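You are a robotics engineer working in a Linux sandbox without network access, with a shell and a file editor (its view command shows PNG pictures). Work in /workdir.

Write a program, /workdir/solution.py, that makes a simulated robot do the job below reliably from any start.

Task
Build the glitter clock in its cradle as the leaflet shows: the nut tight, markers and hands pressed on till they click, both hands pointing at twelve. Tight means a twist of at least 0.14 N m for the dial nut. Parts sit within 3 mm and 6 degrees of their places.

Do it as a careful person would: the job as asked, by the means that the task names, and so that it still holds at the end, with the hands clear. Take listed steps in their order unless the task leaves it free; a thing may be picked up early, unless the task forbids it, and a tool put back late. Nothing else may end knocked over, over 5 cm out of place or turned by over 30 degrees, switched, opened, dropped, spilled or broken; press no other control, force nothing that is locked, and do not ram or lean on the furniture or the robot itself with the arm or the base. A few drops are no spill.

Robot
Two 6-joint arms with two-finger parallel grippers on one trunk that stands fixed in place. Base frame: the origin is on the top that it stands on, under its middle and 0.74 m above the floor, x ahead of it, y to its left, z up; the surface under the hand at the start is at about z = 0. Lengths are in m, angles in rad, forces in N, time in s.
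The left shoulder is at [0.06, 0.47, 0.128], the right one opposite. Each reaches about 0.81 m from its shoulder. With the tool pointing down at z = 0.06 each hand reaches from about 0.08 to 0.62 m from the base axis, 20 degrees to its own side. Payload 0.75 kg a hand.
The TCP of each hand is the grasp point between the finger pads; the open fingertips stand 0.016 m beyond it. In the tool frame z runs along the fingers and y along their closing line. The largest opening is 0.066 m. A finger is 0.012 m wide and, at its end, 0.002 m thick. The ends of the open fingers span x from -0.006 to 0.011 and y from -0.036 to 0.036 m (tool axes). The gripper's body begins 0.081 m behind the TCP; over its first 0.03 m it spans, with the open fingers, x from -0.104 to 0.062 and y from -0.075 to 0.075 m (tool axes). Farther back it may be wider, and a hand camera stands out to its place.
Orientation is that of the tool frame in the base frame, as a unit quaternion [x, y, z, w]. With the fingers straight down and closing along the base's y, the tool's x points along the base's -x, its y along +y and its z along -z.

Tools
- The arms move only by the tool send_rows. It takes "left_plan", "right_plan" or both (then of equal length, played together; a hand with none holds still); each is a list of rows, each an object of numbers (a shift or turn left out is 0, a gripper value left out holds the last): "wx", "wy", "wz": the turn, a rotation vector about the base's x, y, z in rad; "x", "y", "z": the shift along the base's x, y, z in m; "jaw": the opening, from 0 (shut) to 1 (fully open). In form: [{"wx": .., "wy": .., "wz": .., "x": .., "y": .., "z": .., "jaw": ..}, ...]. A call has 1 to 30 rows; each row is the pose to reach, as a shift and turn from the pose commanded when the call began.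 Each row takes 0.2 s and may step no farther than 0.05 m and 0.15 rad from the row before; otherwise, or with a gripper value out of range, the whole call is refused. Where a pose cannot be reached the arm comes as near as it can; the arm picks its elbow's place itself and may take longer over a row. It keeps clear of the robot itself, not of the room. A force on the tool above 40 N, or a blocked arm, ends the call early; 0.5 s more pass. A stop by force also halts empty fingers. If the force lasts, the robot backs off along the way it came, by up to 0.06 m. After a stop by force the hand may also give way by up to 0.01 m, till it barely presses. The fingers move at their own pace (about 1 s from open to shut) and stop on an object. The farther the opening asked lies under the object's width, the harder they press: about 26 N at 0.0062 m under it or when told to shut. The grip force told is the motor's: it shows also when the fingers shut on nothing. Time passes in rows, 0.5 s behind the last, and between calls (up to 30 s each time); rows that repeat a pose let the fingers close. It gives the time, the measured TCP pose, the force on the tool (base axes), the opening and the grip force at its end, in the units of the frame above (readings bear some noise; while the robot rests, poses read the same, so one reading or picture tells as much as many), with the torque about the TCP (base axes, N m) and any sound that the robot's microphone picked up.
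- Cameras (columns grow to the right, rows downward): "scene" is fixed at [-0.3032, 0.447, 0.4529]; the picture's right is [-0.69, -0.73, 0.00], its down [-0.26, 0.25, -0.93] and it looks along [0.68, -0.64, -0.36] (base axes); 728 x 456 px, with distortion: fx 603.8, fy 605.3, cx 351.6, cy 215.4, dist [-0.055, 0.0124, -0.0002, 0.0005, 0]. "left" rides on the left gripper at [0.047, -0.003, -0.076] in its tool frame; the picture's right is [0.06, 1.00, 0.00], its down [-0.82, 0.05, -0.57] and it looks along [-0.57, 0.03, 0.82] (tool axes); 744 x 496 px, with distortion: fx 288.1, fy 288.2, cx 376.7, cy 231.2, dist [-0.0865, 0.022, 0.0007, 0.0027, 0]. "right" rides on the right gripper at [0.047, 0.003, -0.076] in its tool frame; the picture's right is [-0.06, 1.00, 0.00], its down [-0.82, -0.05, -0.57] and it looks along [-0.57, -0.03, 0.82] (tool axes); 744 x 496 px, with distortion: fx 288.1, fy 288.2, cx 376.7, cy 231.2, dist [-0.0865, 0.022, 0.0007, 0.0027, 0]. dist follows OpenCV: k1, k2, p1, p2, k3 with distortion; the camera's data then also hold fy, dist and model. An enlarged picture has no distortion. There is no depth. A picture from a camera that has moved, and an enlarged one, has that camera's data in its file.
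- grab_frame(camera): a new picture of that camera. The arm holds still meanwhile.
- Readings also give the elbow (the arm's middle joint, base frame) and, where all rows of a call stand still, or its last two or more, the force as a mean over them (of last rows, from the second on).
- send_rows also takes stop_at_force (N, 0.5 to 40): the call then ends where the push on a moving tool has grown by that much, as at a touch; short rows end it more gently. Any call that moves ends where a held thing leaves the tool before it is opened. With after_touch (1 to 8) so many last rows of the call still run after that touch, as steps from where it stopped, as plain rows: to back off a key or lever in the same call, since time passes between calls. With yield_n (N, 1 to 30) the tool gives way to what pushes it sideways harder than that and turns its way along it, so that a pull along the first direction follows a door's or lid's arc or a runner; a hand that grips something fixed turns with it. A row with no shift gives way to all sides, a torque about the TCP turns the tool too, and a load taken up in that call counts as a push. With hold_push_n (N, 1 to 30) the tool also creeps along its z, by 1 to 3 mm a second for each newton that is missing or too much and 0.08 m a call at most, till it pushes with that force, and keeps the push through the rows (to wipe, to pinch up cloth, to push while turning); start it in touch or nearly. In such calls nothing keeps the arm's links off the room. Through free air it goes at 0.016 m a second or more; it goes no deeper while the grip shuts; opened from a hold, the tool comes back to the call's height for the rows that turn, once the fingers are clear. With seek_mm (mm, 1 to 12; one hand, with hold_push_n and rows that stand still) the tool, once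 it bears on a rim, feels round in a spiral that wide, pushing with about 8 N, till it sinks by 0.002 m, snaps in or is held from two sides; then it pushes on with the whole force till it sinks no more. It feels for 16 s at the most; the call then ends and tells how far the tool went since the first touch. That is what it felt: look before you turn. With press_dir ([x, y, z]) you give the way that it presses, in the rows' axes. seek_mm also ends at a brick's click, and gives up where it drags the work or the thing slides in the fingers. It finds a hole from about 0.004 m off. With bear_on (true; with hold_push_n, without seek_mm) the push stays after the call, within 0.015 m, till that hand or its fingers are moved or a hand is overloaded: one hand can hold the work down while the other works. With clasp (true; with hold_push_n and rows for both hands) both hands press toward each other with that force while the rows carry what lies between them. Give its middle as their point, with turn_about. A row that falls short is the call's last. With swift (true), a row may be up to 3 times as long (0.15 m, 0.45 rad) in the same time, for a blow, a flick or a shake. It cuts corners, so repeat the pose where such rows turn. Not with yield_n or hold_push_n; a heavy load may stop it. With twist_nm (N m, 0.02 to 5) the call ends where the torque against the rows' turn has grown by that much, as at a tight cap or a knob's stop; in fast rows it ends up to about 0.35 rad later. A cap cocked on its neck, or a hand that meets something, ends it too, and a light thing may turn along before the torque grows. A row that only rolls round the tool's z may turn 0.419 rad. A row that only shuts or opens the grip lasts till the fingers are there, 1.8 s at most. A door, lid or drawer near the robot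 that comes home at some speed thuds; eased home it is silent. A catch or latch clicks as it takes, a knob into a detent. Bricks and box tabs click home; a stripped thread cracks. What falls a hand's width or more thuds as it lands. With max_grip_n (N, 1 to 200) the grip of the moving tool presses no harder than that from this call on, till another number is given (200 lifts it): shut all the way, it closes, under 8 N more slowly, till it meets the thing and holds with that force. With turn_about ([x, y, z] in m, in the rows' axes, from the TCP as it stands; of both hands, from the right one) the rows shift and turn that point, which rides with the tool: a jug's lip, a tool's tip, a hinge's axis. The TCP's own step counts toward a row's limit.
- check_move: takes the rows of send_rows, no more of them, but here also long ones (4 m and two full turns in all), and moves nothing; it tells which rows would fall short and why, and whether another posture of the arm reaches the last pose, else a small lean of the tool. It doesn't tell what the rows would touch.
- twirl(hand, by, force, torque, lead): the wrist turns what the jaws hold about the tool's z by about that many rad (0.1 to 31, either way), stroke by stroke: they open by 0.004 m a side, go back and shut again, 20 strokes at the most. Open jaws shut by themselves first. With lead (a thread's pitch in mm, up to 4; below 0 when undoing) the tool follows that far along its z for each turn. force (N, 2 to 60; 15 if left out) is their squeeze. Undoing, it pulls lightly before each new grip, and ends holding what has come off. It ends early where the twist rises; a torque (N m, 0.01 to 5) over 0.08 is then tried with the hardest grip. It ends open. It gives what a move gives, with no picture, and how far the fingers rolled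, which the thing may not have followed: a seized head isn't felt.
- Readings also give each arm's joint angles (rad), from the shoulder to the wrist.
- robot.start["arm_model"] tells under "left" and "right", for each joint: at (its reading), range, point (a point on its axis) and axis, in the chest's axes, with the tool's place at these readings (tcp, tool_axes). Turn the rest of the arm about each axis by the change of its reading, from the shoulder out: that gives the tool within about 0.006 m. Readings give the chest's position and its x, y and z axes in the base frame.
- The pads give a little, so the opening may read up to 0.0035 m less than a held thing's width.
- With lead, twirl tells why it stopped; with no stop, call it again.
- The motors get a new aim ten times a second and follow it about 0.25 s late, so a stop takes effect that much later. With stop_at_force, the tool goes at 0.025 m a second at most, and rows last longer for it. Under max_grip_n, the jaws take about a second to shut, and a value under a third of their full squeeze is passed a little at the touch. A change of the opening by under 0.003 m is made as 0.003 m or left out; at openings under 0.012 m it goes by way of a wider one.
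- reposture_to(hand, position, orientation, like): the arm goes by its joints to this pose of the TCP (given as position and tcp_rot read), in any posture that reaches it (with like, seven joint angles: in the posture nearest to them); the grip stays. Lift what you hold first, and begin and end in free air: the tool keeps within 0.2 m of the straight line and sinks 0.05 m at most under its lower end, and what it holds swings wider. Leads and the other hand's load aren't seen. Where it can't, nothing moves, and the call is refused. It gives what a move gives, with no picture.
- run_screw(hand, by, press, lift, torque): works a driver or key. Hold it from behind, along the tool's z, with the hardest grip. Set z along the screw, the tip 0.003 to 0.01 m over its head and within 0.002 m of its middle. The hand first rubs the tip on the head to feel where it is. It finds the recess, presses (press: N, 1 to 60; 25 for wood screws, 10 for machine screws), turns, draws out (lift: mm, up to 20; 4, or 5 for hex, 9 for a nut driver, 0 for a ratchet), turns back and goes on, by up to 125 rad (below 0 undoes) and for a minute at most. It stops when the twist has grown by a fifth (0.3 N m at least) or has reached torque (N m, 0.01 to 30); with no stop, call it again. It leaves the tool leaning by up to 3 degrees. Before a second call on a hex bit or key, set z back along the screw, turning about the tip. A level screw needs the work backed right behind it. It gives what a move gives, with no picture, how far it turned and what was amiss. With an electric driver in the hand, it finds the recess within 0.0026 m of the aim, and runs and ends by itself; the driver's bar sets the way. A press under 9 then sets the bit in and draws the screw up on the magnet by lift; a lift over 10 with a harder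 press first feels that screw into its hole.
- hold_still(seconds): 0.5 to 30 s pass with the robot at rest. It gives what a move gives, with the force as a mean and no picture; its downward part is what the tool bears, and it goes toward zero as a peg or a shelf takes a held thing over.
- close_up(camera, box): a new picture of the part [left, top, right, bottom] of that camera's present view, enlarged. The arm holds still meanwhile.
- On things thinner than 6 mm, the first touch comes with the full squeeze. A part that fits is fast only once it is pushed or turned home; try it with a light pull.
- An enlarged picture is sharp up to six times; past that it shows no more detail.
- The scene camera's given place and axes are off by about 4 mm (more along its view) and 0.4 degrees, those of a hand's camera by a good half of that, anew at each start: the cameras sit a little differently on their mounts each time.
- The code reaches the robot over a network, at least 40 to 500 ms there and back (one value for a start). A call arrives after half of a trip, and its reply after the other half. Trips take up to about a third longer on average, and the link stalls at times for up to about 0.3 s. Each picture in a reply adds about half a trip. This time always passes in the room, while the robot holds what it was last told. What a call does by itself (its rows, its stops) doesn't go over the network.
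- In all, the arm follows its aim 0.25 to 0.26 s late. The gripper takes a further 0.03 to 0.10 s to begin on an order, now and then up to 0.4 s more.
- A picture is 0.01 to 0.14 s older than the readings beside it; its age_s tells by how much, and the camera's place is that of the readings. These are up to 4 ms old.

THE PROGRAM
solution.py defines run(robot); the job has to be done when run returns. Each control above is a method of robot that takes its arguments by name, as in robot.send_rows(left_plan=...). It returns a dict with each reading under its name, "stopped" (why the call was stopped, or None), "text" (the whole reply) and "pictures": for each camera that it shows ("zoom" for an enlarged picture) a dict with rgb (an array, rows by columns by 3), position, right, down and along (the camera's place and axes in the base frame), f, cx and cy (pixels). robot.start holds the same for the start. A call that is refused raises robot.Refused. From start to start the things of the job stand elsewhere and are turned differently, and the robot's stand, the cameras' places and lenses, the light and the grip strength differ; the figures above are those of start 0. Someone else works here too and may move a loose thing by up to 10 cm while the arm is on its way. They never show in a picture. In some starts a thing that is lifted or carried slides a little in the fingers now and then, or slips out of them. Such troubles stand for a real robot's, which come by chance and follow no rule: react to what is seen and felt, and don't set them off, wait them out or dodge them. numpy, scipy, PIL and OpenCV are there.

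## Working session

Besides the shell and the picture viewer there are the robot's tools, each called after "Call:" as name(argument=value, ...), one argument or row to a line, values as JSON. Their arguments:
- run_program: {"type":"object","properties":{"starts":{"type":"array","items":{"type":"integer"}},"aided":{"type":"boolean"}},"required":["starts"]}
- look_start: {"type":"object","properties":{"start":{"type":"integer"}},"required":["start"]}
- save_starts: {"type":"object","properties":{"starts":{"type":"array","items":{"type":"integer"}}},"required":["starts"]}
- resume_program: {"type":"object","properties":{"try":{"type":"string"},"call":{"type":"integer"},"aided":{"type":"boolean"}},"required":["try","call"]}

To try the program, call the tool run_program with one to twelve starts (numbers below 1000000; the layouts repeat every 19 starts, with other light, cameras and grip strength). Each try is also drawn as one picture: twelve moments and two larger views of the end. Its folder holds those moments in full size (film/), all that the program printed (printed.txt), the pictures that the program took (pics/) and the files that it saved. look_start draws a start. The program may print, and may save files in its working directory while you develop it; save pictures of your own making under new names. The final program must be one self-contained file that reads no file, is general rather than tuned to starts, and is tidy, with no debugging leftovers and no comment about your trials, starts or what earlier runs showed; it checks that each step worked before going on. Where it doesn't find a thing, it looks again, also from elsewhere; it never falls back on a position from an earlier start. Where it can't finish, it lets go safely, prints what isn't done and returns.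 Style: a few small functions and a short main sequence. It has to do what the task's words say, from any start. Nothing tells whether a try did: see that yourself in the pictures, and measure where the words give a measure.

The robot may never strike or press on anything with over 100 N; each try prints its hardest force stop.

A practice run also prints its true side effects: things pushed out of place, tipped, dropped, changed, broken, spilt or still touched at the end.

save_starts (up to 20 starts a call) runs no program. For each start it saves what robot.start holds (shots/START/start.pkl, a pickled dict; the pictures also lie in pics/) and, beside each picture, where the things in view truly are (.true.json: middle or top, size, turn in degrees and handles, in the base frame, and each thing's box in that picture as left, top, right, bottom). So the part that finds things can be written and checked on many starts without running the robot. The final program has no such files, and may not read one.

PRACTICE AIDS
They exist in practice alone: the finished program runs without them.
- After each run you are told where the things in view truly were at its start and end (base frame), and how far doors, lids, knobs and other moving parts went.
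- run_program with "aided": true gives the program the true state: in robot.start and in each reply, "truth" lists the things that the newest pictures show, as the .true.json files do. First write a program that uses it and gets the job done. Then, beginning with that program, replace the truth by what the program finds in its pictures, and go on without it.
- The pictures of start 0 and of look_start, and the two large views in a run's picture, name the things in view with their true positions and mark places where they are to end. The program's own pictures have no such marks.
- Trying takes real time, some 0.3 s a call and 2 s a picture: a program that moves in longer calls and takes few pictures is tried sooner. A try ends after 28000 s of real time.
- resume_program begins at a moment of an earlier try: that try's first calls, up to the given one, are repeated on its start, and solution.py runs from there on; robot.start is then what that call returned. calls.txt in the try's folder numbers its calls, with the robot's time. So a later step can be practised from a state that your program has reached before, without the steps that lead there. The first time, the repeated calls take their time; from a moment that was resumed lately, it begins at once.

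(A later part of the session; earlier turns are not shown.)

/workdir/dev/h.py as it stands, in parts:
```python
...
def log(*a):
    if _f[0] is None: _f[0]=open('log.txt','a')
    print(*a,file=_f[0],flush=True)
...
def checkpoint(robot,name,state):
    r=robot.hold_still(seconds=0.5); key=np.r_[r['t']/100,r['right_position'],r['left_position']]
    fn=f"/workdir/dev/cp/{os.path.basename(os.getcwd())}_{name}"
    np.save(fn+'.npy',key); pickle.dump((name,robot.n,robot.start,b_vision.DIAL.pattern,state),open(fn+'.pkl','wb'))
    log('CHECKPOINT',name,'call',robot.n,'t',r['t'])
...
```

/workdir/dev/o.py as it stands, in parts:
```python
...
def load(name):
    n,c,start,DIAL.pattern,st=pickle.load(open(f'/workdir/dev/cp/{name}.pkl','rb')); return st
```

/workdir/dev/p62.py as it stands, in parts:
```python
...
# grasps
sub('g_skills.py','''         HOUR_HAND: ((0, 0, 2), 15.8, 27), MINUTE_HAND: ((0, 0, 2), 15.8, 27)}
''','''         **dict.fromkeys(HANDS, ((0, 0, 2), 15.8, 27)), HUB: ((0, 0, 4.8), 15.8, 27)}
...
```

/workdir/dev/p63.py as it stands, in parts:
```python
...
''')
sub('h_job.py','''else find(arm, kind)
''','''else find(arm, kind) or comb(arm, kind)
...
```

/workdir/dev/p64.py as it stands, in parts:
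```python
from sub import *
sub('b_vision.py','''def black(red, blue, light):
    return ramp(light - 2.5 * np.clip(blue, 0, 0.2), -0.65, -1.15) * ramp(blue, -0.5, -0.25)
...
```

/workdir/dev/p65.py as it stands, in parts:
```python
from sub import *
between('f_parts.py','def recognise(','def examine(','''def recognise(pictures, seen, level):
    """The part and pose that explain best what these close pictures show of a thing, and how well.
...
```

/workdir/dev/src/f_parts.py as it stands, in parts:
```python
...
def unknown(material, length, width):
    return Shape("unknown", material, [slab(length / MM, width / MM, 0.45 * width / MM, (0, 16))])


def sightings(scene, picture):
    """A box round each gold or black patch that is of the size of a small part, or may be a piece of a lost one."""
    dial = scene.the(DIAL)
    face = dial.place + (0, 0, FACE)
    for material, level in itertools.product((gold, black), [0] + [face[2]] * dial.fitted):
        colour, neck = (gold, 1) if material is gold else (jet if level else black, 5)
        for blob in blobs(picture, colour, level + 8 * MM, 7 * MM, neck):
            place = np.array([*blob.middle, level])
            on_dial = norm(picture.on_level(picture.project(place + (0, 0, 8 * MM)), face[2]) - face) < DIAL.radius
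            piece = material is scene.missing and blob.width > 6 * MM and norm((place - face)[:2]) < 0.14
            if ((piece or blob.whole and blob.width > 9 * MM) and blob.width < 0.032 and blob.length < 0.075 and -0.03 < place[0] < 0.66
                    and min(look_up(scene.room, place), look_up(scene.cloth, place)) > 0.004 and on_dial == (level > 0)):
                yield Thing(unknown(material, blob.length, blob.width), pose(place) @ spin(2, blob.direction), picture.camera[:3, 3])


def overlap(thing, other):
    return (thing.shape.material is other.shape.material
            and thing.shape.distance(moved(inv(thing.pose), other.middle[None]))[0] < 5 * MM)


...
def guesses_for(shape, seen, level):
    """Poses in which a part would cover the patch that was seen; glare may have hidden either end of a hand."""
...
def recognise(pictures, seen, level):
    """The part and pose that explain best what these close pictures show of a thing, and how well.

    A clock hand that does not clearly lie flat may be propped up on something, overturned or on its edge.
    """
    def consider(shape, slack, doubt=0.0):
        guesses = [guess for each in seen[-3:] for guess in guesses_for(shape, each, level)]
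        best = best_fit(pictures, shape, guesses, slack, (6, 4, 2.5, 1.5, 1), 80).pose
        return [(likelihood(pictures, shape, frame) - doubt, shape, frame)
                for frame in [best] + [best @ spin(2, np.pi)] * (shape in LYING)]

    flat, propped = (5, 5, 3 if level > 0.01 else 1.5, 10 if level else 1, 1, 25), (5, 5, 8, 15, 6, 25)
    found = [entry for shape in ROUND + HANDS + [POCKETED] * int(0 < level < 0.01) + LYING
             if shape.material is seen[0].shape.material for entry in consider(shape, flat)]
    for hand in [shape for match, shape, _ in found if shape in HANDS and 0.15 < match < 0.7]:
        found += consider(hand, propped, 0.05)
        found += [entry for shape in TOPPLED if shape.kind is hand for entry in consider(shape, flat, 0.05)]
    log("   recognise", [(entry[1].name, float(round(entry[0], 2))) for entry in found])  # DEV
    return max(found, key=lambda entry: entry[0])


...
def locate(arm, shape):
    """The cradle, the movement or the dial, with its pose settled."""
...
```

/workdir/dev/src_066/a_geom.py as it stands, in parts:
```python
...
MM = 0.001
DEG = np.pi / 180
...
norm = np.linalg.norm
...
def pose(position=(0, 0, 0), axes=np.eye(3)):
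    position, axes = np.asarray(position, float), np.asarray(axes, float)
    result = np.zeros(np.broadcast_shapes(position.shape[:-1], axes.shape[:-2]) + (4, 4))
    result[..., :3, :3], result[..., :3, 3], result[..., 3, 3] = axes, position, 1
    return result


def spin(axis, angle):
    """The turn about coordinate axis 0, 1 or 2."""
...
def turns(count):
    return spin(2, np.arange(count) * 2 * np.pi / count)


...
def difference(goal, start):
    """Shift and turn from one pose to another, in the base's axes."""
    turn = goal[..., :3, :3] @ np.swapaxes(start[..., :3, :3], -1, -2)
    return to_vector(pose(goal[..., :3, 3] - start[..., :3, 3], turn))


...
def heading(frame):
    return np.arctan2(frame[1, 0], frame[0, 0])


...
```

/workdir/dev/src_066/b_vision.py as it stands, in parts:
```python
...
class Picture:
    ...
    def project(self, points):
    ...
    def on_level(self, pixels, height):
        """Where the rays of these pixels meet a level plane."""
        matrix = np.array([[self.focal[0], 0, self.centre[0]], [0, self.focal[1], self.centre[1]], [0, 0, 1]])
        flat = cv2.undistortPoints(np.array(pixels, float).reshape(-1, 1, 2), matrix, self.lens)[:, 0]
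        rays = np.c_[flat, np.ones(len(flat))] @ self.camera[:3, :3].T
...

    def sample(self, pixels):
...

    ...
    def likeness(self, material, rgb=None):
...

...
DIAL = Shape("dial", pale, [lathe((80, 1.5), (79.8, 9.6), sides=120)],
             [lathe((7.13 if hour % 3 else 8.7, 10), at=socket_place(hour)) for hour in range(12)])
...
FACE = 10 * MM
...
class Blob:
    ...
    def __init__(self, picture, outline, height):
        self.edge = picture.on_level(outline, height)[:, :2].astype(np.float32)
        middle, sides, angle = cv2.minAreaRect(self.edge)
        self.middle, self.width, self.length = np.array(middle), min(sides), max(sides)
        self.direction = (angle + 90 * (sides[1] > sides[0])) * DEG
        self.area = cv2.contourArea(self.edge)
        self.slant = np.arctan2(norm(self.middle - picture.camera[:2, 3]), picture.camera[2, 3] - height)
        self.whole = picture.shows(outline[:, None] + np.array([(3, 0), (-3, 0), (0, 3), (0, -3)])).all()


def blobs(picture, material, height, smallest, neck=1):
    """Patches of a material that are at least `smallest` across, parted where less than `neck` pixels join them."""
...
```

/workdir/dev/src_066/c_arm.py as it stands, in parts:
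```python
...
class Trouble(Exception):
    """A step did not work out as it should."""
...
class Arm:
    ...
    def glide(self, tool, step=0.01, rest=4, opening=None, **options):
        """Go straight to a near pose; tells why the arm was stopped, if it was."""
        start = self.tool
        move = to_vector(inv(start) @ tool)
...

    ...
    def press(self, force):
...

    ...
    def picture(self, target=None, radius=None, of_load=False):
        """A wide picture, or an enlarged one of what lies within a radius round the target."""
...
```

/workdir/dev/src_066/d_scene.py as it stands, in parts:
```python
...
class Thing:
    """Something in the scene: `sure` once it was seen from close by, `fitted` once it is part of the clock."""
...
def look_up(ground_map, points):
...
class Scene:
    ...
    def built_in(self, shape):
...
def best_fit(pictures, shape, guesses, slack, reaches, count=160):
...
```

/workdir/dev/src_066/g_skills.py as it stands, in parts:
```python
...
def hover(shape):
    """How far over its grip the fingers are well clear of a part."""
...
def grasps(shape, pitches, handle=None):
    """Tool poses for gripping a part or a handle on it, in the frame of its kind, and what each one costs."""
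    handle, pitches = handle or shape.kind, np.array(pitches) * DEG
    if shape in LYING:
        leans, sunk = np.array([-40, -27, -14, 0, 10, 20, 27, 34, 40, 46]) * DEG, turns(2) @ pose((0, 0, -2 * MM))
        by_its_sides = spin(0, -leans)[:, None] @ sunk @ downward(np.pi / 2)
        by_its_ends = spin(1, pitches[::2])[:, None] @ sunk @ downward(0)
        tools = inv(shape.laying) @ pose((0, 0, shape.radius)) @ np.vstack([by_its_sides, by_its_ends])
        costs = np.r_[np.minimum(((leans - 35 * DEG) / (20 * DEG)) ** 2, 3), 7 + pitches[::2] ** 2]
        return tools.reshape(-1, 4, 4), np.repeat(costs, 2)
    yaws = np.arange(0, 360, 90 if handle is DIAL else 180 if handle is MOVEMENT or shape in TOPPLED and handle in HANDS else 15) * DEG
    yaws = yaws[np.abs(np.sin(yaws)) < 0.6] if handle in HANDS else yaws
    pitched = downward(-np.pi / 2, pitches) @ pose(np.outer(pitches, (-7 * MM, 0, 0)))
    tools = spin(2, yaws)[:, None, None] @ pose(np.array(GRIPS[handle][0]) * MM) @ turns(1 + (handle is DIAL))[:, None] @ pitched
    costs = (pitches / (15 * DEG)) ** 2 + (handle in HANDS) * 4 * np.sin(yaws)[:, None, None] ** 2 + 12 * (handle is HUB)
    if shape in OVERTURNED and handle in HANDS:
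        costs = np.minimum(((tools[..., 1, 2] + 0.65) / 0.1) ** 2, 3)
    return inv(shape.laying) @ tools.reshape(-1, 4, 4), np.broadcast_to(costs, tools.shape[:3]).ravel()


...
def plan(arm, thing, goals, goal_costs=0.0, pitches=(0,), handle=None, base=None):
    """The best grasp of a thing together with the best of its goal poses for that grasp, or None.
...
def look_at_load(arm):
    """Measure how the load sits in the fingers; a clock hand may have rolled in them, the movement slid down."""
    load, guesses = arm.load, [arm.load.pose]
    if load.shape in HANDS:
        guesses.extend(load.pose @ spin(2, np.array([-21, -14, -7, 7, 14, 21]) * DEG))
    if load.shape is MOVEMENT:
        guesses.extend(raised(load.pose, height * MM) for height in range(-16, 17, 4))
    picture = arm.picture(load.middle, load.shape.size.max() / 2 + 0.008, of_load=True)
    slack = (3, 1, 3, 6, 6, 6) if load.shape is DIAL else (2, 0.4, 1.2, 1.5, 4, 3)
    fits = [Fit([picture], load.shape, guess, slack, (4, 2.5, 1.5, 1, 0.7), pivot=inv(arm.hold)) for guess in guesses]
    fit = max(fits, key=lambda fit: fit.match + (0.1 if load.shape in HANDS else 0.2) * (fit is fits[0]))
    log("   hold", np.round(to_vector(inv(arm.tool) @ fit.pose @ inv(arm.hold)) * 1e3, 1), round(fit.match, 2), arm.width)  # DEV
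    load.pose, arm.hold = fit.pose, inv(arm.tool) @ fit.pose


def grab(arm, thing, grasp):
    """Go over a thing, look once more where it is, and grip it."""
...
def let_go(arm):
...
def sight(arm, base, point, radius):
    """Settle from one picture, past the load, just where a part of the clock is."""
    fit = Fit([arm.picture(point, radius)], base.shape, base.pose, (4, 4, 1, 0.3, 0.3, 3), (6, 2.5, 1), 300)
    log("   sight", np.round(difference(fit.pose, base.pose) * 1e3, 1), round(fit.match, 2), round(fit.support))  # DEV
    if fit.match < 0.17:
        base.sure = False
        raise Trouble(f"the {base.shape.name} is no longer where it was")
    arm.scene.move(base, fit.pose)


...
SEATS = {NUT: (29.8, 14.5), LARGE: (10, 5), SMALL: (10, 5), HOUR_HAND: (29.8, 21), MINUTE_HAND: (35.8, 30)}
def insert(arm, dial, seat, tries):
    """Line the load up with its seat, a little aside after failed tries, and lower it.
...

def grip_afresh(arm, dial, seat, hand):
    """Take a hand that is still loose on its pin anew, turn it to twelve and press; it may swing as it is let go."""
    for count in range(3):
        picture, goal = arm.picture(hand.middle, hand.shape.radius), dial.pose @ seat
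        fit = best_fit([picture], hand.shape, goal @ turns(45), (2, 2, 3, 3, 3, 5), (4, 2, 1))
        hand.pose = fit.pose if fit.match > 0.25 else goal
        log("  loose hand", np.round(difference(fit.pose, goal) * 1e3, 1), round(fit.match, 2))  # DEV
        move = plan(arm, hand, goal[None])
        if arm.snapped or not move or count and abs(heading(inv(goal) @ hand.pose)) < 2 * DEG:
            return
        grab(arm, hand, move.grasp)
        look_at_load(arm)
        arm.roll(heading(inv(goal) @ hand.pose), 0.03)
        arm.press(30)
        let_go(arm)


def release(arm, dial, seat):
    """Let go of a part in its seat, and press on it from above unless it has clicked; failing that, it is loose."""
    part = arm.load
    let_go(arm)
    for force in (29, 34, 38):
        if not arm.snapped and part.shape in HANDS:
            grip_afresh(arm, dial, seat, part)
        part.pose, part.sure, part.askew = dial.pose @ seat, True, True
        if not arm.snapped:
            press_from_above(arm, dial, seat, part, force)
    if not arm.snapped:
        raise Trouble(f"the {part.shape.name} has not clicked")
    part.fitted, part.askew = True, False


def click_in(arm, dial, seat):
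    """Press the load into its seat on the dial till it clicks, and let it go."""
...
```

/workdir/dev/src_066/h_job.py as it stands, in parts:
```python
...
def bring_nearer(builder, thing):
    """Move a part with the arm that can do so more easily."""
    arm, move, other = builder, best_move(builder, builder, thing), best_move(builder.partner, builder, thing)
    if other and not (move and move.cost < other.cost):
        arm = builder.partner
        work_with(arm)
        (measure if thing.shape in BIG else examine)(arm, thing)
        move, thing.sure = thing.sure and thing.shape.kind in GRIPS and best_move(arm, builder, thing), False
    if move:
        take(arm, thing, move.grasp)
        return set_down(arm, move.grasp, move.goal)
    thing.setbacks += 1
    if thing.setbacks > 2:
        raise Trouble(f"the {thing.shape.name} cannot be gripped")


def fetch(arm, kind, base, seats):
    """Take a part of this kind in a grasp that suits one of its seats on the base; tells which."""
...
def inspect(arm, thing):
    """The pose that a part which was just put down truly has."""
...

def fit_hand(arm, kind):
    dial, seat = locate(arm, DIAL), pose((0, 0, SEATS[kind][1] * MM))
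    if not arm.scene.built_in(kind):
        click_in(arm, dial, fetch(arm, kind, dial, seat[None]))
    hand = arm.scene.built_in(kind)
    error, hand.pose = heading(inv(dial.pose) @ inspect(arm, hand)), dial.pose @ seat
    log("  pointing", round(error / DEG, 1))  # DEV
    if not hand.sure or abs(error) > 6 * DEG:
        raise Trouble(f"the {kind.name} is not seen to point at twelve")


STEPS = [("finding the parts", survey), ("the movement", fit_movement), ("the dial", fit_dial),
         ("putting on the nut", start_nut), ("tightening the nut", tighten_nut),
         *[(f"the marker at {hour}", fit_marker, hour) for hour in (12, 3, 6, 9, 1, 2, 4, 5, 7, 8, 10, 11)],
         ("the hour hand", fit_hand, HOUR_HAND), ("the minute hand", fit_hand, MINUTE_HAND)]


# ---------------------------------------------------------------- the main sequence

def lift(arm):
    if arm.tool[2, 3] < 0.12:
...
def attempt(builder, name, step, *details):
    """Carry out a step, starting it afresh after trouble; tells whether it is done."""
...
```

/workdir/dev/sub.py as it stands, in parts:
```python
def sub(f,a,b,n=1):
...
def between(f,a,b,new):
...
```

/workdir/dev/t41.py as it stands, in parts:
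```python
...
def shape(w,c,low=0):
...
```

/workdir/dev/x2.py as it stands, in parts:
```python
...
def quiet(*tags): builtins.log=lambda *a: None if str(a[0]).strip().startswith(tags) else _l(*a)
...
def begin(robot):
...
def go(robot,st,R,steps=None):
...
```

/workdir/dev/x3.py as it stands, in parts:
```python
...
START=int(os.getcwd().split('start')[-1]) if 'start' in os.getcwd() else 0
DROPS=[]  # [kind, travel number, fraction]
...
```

```bash
cd /workdir/dev; cat > p66.py <<'EOF'
from sub import *
sub('f_parts.py','''    def consider(shape, slack, doubt=0.0):
        guesses = [guess for each in seen[-3:] for guess in guesses_for(shape, each, level)]
''','''    def consider(shape, slack, doubt=0.0, props=(pose(),)):
        guesses = [guess @ prop for each in seen[-3:] for guess in guesses_for(shape, each, level) for prop in props]
''')
sub('f_parts.py','''        found += consider(hand, propped, 0.05)
''','''        found += consider(hand, propped, 0.05, [pose((0, 0, 7 * MM)) @ spin(0, -10 * DEG), spin(0, 12 * DEG)])
''')
sub('b_vision.py','''        self.whole = picture''','''        self.colours = picture.sample((outline + outline.mean(0))[None] / 2)
        self.whole = picture''')
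between('f_parts.py','def sightings(','def overlap(','''def sightings(scene, picture):
    """A box round each gold or black patch that is of the size of a small part, or may be a piece of a lost one."""
    dial = scene.the(DIAL)
    face = dial.place + (0, 0, FACE)
    for material, level in itertools.product((gold, black), [0] + [face[2]] * dial.fitted):
        colour, neck = (gold, 1) if material is gold else (jet if level else black, 5)
        for blob in blobs(picture, colour, level + 8 * MM, 7 * MM, neck):
            place = np.array([*blob.middle, level])
            on_dial = norm(picture.on_level(picture.project(place + (0, 0, 8 * MM)), face[2]) - face) < DIAL.radius
            in_the_open = min(look_up(scene.room, place), look_up(scene.cloth, place)) > 0.004 and -0.03 < place[0] < 0.66
            piece = material is scene.missing and blob.width > 6 * MM and norm((place - face)[:2]) < 0.14
            sized = (piece or blob.whole and blob.width > 9 * MM) and blob.width < 0.032 and blob.length < 0.075
            socket = colour is jet and picture.likeness(jet, blob.colours).mean() < 0.55
            if sized and in_the_open and on_dial == (level > 0) and not socket:
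                yield Thing(unknown(material, blob.length, blob.width), pose(place) @ spin(2, blob.direction), picture.camera[:3, 3])


''')
EOF
python3 p66.py; python3 t66b.py; python3 t63.py | head -4 | cut -c150-; python3 t65.py ../runs/066_start40 ../runs/064_start38 2>&1 | sed "s/('[a-z ]*marker', [0-9.]*), //g" | grep -v unknown | cut -c1-220 | head -12
```

```text
40 149 black [ 241.4 -248.1   59.6] [12.4 12.  16. ] slant 9 dist 0.14 L -0.99 -1.13
40 151 black [ 242.2 -247.9   59.6] [12.4 12.4 16. ] slant 3 dist 0.13 L -1.01 -1.08
]
), ('black', array([ 408.2, -182.8,   60. ]), array([20.3,  8.7, 16. ]))]
]
)]
066_start40 376 overturned minute hand [346.8 -66.4   5.6] 0.5
   recognise [('nut', 0.03), ('minute hand', 0.38), ('minute hand', 0.69), ('overturned minute hand', 0.45), ('edgewise (-1) minute hand', 0.22), ('edgewise (1) minute hand', 0.17)]
    -> minute hand 0.69 [329.1 -53.8   8.7] [ 1.5 -8.2]
064_start38 392 minute hand [550.3 101.2   4. ] 0.46
   recognise [('nut', 0.02), ('minute hand', 0.46), ('minute hand', 0.43), ('overturned minute hand', 0.54), ('edgewise (-1) minute hand', 0.2), ('edgewise (1) minute hand', 0.32)]
    -> overturned minute hand 0.54 [527.   97.4  -0.2] [-0.  0.]
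064_start38 396 minute hand [552.9  99.8   4.9] 0.51
   recognise [('nut', 0.05), ('minute hand', 0.51), ('minute hand', 0.47), ('overturned minute hand', 0.63), ('edgewise (-1) minute hand', 0.34), ('edgewise (1) minute hand', 0.21)]
    -> overturned minute hand 0.63 [530.1  96.4   0.6] [0.1 0.1]
064_start38 403 minute hand [198.9 -40.8   3.9] 0.42
   recognise [('nut', 0.03), ('minute hand', 0.42), ('minute hand', 0.41), ('overturned minute hand', 0.59), ('edgewise (-1) minute hand', 0.2), ('edgewise (1) minute hand', 0.22)]
    -> overturned minute hand 0.59 [176.2 -38.1  -0.6] [0. 0.]
```

```bash
cd /workdir/dev; python3 t63.py | head -4 | sed "s/array//g" | cut -c1-260; grep -n "def recognise" -A24 src/f_parts.py | head -30
```

```text
211 None [('gold', ([ 320.9, -140.4,    8. ]), ([17.3, 14.5, 16. ])), ('black', ([ 284.7, -197.8,    8. ]), ([17.9, 15.5, 16. ]))]
211 black [('gold', ([ 320.9, -140.4,    8. ]), ([17.3, 14.5, 16. ])), ('black', ([ 284.7, -197.8,    8. ]), ([17.9, 15.5, 16. ])), ('black', ([ 408.2, -182.8,   60. ]), ([20.3,  8.7, 16. ]))]
213 None [('gold', ([ 321. , -140.3,    8. ]), ([21.2, 13.9, 16. ])), ('black', ([ 406.5, -173.6,   60. ]), ([43.6, 14. , 16. ]))]
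213 black [('gold', ([ 321. , -140.3,    8. ]), ([21.2, 13.9, 16. ])), ('black', ([ 406.5, -173.6,   60. ]), ([43.6, 14. , 16. ]))]
112:def recognise(pictures, seen, level):
113-    """The part and pose that explain best what these close pictures show of a thing, and how well.
114-
115-    A clock hand that does not clearly lie flat may be propped up on something, overturned or on its edge.
116-    """
117-    def consider(shape, slack, doubt=0.0, props=(pose(),)):
118-        guesses = [guess @ prop for each in seen[-3:] for guess in guesses_for(shape, each, level) for prop in props]
119-        best = best_fit(pictures, shape, guesses, slack, (6, 4, 2.5, 1.5, 1), 80).pose
120-        return [(likelihood(pictures, shape, frame) - doubt, shape, frame)
121-                for frame in [best] + [best @ spin(2, np.pi)] * (shape in LYING)]
122-
123-    flat, propped = (5, 5, 3 if level > 0.01 else 1.5, 10 if level else 1, 1, 25), (5, 5, 8, 15, 6, 25)
124-    found = [entry for shape in ROUND + HANDS + [POCKETED] * int(0 < level < 0.01) + LYING
125-             if shape.material is seen[0].shape.material for entry in consider(shape, flat)]
126-    for hand in [shape for match, shape, _ in found if shape in HANDS and 0.15 < match < 0.7]:
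127-        found += consider(hand, propped, 0.05, [pose((0, 0, 7 * MM)) @ spin(0, -10 * DEG), spin(0, 12 * DEG)])
128-        found += [entry for shape in TOPPLED if shape.kind is hand for entry in consider(shape, flat, 0.05)]
129-    log("   recognise", [(entry[1].name, float(round(entry[0], 2))) for entry in found])  # DEV
130-    return max(found, key=lambda entry: entry[0])
131-
132-
133-def examine(arm, thing):
134-    """Look at a small thing from close by and from several sides, to settle what it is and how it lies."""
135-    def look(yaw):
136-        look_at(arm, target, 0.2, yaw, 30)
```

```bash
cd /workdir; for x in "48 the marker at 2" "48 the marker at 8" "48 the movement" "43 the minute hand"; do s=${x%% *}; n=${x#* }; echo "=== $x"; sed -n "/STEP $n 0/,/STEP $n 1/p" runs/066_start$s/log.txt | grep -v "recognise" | tail -14 | cut -c1-160; done
```

```text
=== 48 the marker at 2
  pic 179 call 599 t 1094.8
  pic 180 call 601 t 1097.0
  pic 181 call 603 t 1099.9
  pic 182 call 605 t 1102.2
  pic 183 call 607 t 1104.5
  pic 184 call 609 t 1107.4
  pic 185 call 611 t 1109.5
  pic 186 call 613 t 1111.7
  pic 187 call 614 t 1111.7
   hold [  0.0   0.0   0.1   0.6  -8.0   0.9] 0.44 0.0115
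  pic 188 call 616 t 1118.3
   hold [  0.3  -0.3  -0.1   0.1   4.7  -4.9] 0.78 0.0115
   lower [  1.2   0.3   1.4   7.9  -8.8  -3.6] [  1.1   2.0  -0.3]
STEP the marker at 2 1 t 1128.0 call 621
=== 48 the marker at 8
  pic 262 call 832 t 1495.6
  pic 263 call 833 t 1495.6
  examined unknown [607.9 -441.1   7.8] 0 0.1
  CRAMPED 35.0 [55, 50, 45, 35, 35, 35]
TROUBLE the marker at 8 the right arm has no free way
  pic 264 call 835 t 1499.2
  pic 265 call 837 t 1501.3
  pic 266 call 839 t 1504.2
  pic 267 call 841 t 1506.5
  pic 268 call 843 t 1509.0
  pic 269 call 845 t 1511.9
  pic 270 call 847 t 1514.0
  pic 271 call 849 t 1516.1
STEP the marker at 8 1 t 1516.1 call 849
=== 48 the movement
  pic 22 call 45 t 81.7
  measured cradle [326.8 -221.4   0.5] -77.5 0.65
  pic 23 call 47 t 87.6
TROUBLE the movement the movement cannot be made out
  pic 24 call 50 t 94.0
  pic 25 call 52 t 96.1
  pic 26 call 54 t 99.0
  pic 27 call 56 t 101.3
  pic 28 call 58 t 103.9
  pic 29 call 60 t 106.8
  pic 30 call 62 t 108.9
  pic 31 call 64 t 111.0
  MOVED movement [125.1 -264.0   0.0] [138.7 -168.8  -0.6] 0.6392464478670632 152.14065459236105
STEP the movement 1 t 111.0 call 64
=== 43 the minute hand
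  pic 283 call 1013 t 1998.5
   hover [  0.0  -0.2  -0.2  -0.6  -1.0  -3.2] 0.68
   down [ -0.7  -0.4   3.2   4.4  -5.8   2.3]
   gripped 0.0 [  0.0   1.0   9.3   9.9  -9.2   3.6]
TROUBLE the minute hand the fingers did not get hold of the minute hand
  pic 284 call 1026 t 2028.0
  pic 285 call 1028 t 2030.6
  pic 286 call 1030 t 2033.9
  pic 287 call 1032 t 2036.6
  pic 288 call 1034 t 2039.4
  pic 289 call 1036 t 2042.7
  pic 290 call 1038 t 2045.2
  pic 291 call 1040 t 2047.8
STEP the minute hand 1 t 2047.8 call 1040
```

```bash
cd /workdir; sed -n "/STEP the marker at 2 0/,/STEP the marker at 2 2/p" runs/066_start48/log.txt | grep -B9 "TROUBLE" | cut -c1-160; sed -n "/STEP the marker at 8 0/,/STEP the marker at 8 1/p" runs/066_start48/log.txt | grep -v "recognise\|  pic" | cut -c1-160; sed -n "/STEP the minute hand 0/,/STEP the minute hand 1/p" runs/066_start43/log.txt | grep -v "recognise\|  pic" | cut -c1-160; echo; grep -h -B7 "TROUBLE.*did not get hold" runs/066_start{40,44,49}/log.txt | grep -v "recognise\|  pic" | cut -c1-140; echo;  grep -h -B45 "TROUBLE.*not clicked" runs/066_start58/log.txt | grep -v "recognise\|  pic" | cut -c1-140
```

```text
   hold [ -0.4   0.1  -0.2  -0.1  20.2   4.6] 0.49 0.0115
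  pic 175 call 591 t 1082.5
   hold [ -0.1   0.2  -0.2  -4.1  28.2   4.5] 0.95 0.0115
  pic 176 call 592 t 1082.5
   sight [  0.5  -0.0  -0.1   0.4   0.4  10.6] 0.27 16
  pic 177 call 595 t 1086.8
   hold [ -0.0   0.1  -0.1  -3.4  11.0   2.3] 1.0 0.0115
  pic 178 call 596 t 1086.8
   sight [ -0.2  -0.1   0.2   0.4  -1.0   5.3] 0.15 10
TROUBLE the marker at 2 the dial is no longer where it was
--
   hold [ -0.1   0.2  -0.2   1.2  33.8   1.9] 0.81 0.0115
  pic 199 call 647 t 1179.6
   hold [ -0.1   0.2   0.1  -0.5   0.7   1.2] 0.73 0.0115
  pic 200 call 648 t 1179.6
   sight [ -0.5   0.1   0.4   1.3   0.5   3.1] 0.3 18
  pic 201 call 650 t 1182.2
   hold [  0.5   0.0  -0.1  -2.7  11.7  -0.4] 1.04 0.0115
  pic 202 call 651 t 1182.2
   sight [  0.2  -0.3   0.1   0.6   0.2   0.9] 0.16 10
TROUBLE the marker at 2 the dial is no longer where it was
STEP the marker at 8 0 t 1487.9 call 824
  examined unknown [607.9 -441.1   7.8] 0 0.1
  CRAMPED 35.0 [55, 50, 45, 35, 35, 35]
TROUBLE the marker at 8 the right arm has no free way
STEP the marker at 8 1 t 1516.1 call 849
STEP the minute hand 0 t 1984.2 call 1005
  examined minute hand [425.8   9.2   5.5] -163 0.75
  plan minute hand right 4.5 3.6
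   hover [  0.0  -0.2  -0.2  -0.6  -1.0  -3.2] 0.68
   down [ -0.7  -0.4   3.2   4.4  -5.8   2.3]
   gripped 0.0 [  0.0   1.0   9.3   9.9  -9.2   3.6]
TROUBLE the minute hand the fingers did not get hold of the minute hand
STEP the minute hand 1 t 2047.8 call 1040

  plan small marker right 3.5 3.0
  plan small marker left 7.5 3.7
  CRAMPED 1.8 [28, 12, 2, 2, 2, 2]
   hover [  0.0  -0.2  -0.0  -1.8  -0.0  -1.1] 0.3
   down [  0.5   0.7   1.0   0.9  -1.9  -0.5]
   gripped 0.0 [  0.4   0.6   0.9   3.6  -0.7   1.3]
TROUBLE the marker at 7 the fingers did not get hold of the small marker
--
  plan lying small marker left inf 8.9
  plan lying small marker left 22.9 8.9
  CRAMPED 1.8 [7, 2, 2, 2, 2, 2]
   hover [  0.2  -0.1  -0.0  -0.7   1.3   8.1] 0.74
   down [  0.1   0.8   1.3   5.2   4.9   0.4]
   gripped 0.0 [  1.2   2.3   5.2  15.7  -6.3   0.3]
TROUBLE the marker at 2 the fingers did not get hold of the lying small marker
--
  plan lying small marker left inf 3.0
  plan lying small marker left 14.6 3.0
   hover [  0.2   0.4   0.0  -0.3  -0.9  -2.5] 0.83
   down [ -0.5   0.5   0.7   3.3  -0.5  -2.0]
  [600 send_rows] stopped in row 6 (right hand): the held thing left the tool; the commanded pose is now the measured one []
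   gripped 0.0 [ -0.1   1.9   5.7  13.4  -2.2  -4.2]
TROUBLE the marker at 8 the fingers did not get hold of the lying small marker
--
  plan lying small marker right 11.6 3.0
  plan lying small marker left inf 3.0
  plan lying small marker left 14.5 3.0
   hover [  0.3   0.2  -0.0  -0.0  -0.5  -1.0] 0.84
   down [  0.4  -0.5  -0.0  -3.2  -3.2   0.2]
   gripped 0.0 [  0.6   0.7   4.6   4.7  -3.1  -0.1]
TROUBLE the marker at 8 the fingers did not get hold of the lying small marker

STEP the marker at 11 1 t 1843.3 call 992
  measured dial [391.2 -216.7  42.5] -13.6 0.88
  examined small marker [124.6 -34.2   9.3] -112 0.69
  plan small marker right 2.9 0.4
   hover [ -0.0   0.4   0.1   0.1   0.3   4.7] 0.61
   down [  1.2  -1.1  -0.5  -2.9  -5.1   3.9]
   gripped 0.0116 [ -0.7  -2.2  -2.0  -8.7  -0.5  -0.2]
   hold [ -0.7  -0.2  -0.3  -5.4   0.0   5.7] 0.53 0.0116
   hold [  0.3   0.1  -0.1  -3.3  35.8  -6.1] 0.81 0.0116
   sight [  0.0   0.0   0.3   2.3  -2.5  -6.9] 0.66 55
   hold [ -0.1   0.3   0.1  -0.8  13.7 -14.6] 0.95 0.0116
   sight [ -0.0   0.1  -0.2   2.7  -4.0   0.7] 0.65 59
   lower [  0.0   0.5   0.8   1.5   0.4   0.5] [ -1.5  -2.0   0.6]
   pressed 0 4.2 False
   sight [  0.1   0.3  -0.0   0.7   1.9  -0.6] 0.67 97
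   lower [  0.1  -0.5   2.0   2.0   1.2  -6.7] [ -2.6  -1.6   0.3]
   sight [ -0.0   0.2   0.0  -2.8   1.2   3.5] 0.75 81
   lower [  1.5  -0.3   1.5   3.4  -9.6  -3.5] [  1.9   1.9   3.6]
   sight [  0.0   0.0  -0.1  -1.3   0.4   2.3] 0.73 70
   lower [  0.4  -0.0   2.5   2.1   1.0  -0.7] [ -4.4  -3.3  -3.3]
TROUBLE the marker at 11 the small marker has not clicked
```

```bash
cd /workdir/dev; python3 o.py 066_start48 3 420 176 178 202; python3 - <<'EOF'
import re,glob,numpy as np
rows=[];S=[]
for f in glob.glob('/workdir/runs/06[46]*/log.txt'):
    t=open(f).read()
    for m in re.finditer(r'plan ([a-z ]+) (?:right|left)[^\n]*\n(?:  (?:pic|CRAMPED)[^\n]*\n)*   hover[^\n]*\n(?:   down \[([^\]]*)\]\n)+(?:  \[\d+[^\n]*\n)?   gripped (\S+) \[([^\]]*)\]',t):
        rows.append((m[1],float(m[2].split()[2]),float(m[4].split()[2]),float(m[3])))
    S+=[(float(a),float(b)) for a,b in re.findall(r'sight \[[^\]]*\] (\S+) (\d+)',t)]
for k in sorted(set(r[0] for r in rows)):
    a=np.array([r[1:] for r in rows if r[0]==k]); bad=a[:,2]<.004
    print(k,len(a),'down z pct',np.percentile(a[:,0],[5,50,90,100]).round(1),'rise',np.percentile(a[~bad,1]-a[~bad,0],[5,50,90,100]).round(1),'bad',a[bad,:2].tolist())
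S=np.array(S); print(len(S),np.percentile(S[:,0],[0,.5,1,2,5,10,50]),np.percentile(S[:,1],[0,.5,1,2,5,10,50]))
EOF
```

```text
dial 19 down z pct [0.2 0.7 1.2 1.6] rise [-0.1  0.2  0.3  0.5] bad []
hour hand 25 down z pct [-1.3  0.   1.9  2.6] rise [0.  0.4 1.9 2.9] bad []
large marker 77 down z pct [-3.1 -0.3  2.   2.6] rise [-1.7  0.1  0.7  4.8] bad []
lying small marker 100 down z pct [-2.7 -0.   1.6  3.6] rise [-0.2  0.2  0.9  4. ] bad [[1.3, 5.2], [0.7, 5.7], [-0.0, 4.6]]
minute hand 52 down z pct [-1.3  0.4  1.5  3.2] rise [-0.2  0.2  0.7  4.1] bad [[3.2, 9.3]]
movement 25 down z pct [-1.2 -0.1  1.1  2. ] rise [-0.8  0.1  0.3  1.9] bad []
nut 18 down z pct [-1.6 -0.5  1.   1.1] rise [-1.8  0.2  0.9  2.2] bad []
small marker 84 down z pct [-1.2  0.1  1.6  2.3] rise [-1.8  0.2  0.4  3.9] bad [[1.0, 0.9]]
small marker in a pocket 73 down z pct [-2.9 -0.2  2.1  4.8] rise [-1.7  0.3  2.8  4.5] bad []
908 [0.01    0.19605 0.2507  0.3014  0.38    0.48    0.65   ] [  2.     13.535  16.     22.14   31.     41.    106.5  ]
```

View /tmp/m1.png

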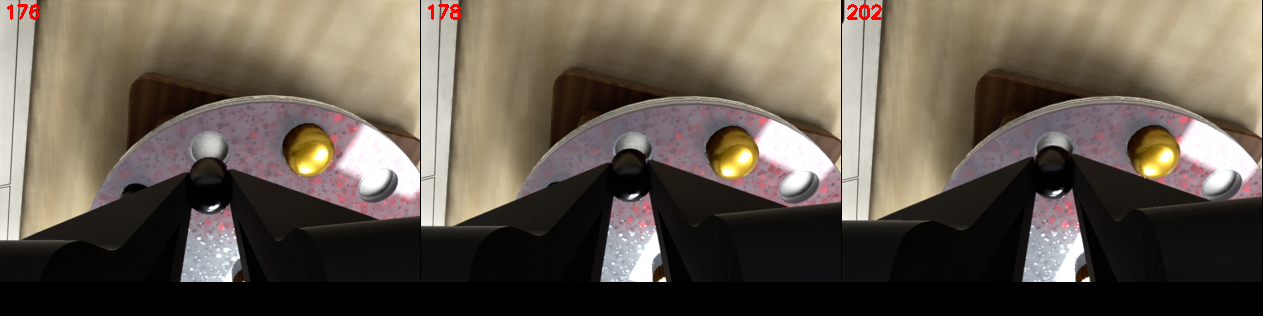

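```bash
cd /workdir/dev; cat > p67.py <<'EOF'
from sub import *
sub('g_skills.py','if fit.match < 0.17:','if fit.match < 0.1:')
sub('g_skills.py','(handle in HANDS) * 4 * np.sin','(handle in HANDS) * 10 * np.sin')
sub('g_skills.py','''        guesses.extend(load.pose @ spin(2, np.array([-21, -14, -7, 7, 14, 21]) * DEG))
''','''        rolled = load.pose @ spin(2, np.arange(-63, 64, 7) * DEG)
        guesses.extend(rolled[abs((inv(arm.tool) @ rolled)[:, 1, 1]) < 0.55])
''')
between('g_skills.py','def grip_afresh(','def release(','''def turn_on_pin(arm, goal, hand):
    """Grip a hand that sits on its pin by the hub, turn it to its goal and press; tells if it can be gripped."""
    move = plan(arm, hand, goal[None])
    if move:
        grab(arm, hand, move.grasp)
        look_at_load(arm)
        arm.glide(hand.pose @ spin(2, -heading(inv(goal) @ hand.pose)) @ inv(arm.hold), step=0.004)
        arm.press(30)
    return bool(move)


def grip_afresh(arm, dial, seat, hand):
    """Take a hand that is still loose on its pin anew; it may swing as it is let go."""
    for count in range(3):
        picture, goal = arm.picture(hand.middle, hand.shape.radius), dial.pose @ seat
        fit = best_fit([picture], hand.shape, goal @ turns(45), (2, 2, 3, 3, 3, 5), (4, 2, 1))
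        hand.pose = fit.pose if fit.match > 0.25 else goal
        log("  loose hand", np.round(difference(fit.pose, goal) * 1e3, 1), round(fit.match, 2))  # DEV
        if arm.snapped or count and abs(heading(inv(goal) @ hand.pose)) < 2 * DEG or not turn_on_pin(arm, goal, hand):
            return
        let_go(arm)


''')
sub('g_skills.py','''        part.pose, part.sure, part.askew = dial.pose @ seat, True, True
''','''        part.pose, part.sure, part.askew, part.fitted = dial.pose @ seat, True, True, False
''')
between('h_job.py','def fit_hand(','STEPS = ','''def fit_hand(arm, kind):
    """Press a hand on, see where it points, and turn it on its pin if that is not twelve."""
    dial, seat = locate(arm, DIAL), pose((0, 0, SEATS[kind][1] * MM))
    if not arm.scene.built_in(kind):
        click_in(arm, dial, fetch(arm, kind, dial, seat[None]))
    hand = arm.scene.built_in(kind)
    for _ in range(4):
        goal = locate(arm, DIAL).pose @ seat
        error = heading(inv(goal) @ inspect(arm, hand))
        log("  pointing", round(error / DEG, 1))  # DEV
        hand.pose = goal @ spin(2, error * hand.sure)
        if hand.sure and abs(error) < 3 * DEG:
            return
        if hand.sure and turn_on_pin(arm, goal, hand):
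            release(arm, dial, seat)
            dial.sure = False
    raise Trouble(f"the {kind.name} is not seen to point at twelve")


''')
sub('h_job.py','''    thing.setbacks += 1
''','''    thing.setbacks, thing.sure = thing.setbacks + 1, False
''')
EOF
python3 p67.py; cat > /workdir/solution.py <<'EOF'
import sys; sys.path.insert(0,'/workdir/dev')
from x3 import *
cv2.setNumThreads(1); LIMIT[:]=1200,1500; quiet('settle')
def wrong(R,kind,a):
    dial=locate(R,DIAL); click_in(R,dial,fetch(R,kind,dial,(pose((0,0,SEATS[kind][1]*MM))@spin(2,a*DEG))[None])); log('WRONG',a)
def run(robot):
    robot,st,R,L=begin(robot)
    W={44:(40,-8),48:(7,-30),41:(-12,60),42:(-50,5)}.get(START)
    DROPS[:]={45:[[HOUR_HAND,1,.6],[MINUTE_HAND,1,.8]],47:[[HOUR_HAND,1,.9],[MINUTE_HAND,1,.5]],38:[[HOUR_HAND,1,.5],[MINUTE_HAND,1,.95]],49:[[HOUR_HAND,1,.75],[MINUTE_HAND,1,.3]]}.get(START,[])
    for i in (0,1,2,17,18) if W else (0,1,2,3,5,6,7,8,17,18):
        if i>=17 and W: attempt(R,'wrong',wrong,HANDS[i-17],W[i-17])
        if not attempt(R,*STEPS[i]): log('FAILED',STEPS[i][0]); return
        st['done']=i+1; checkpoint(robot,f's{i:02d}',st)
    log('FINISHED',robot.t,robot.n)
EOF
python3 -c "import sys; sys.path.insert(0,'/workdir/dev'); import x3"
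```

```text
(no output)
```

```bash
cd /workdir/dev; python3 - <<'EOF'
from sub import *
sub('h_job.py','''    for _ in range(4):
        goal = locate''','''    for tolerance in np.array([3, 3, 4, 5]) * DEG:
        goal = locate''')
sub('h_job.py','abs(error) < 3 * DEG:','abs(error) < tolerance:')
EOF
```

```text
(no output)
```

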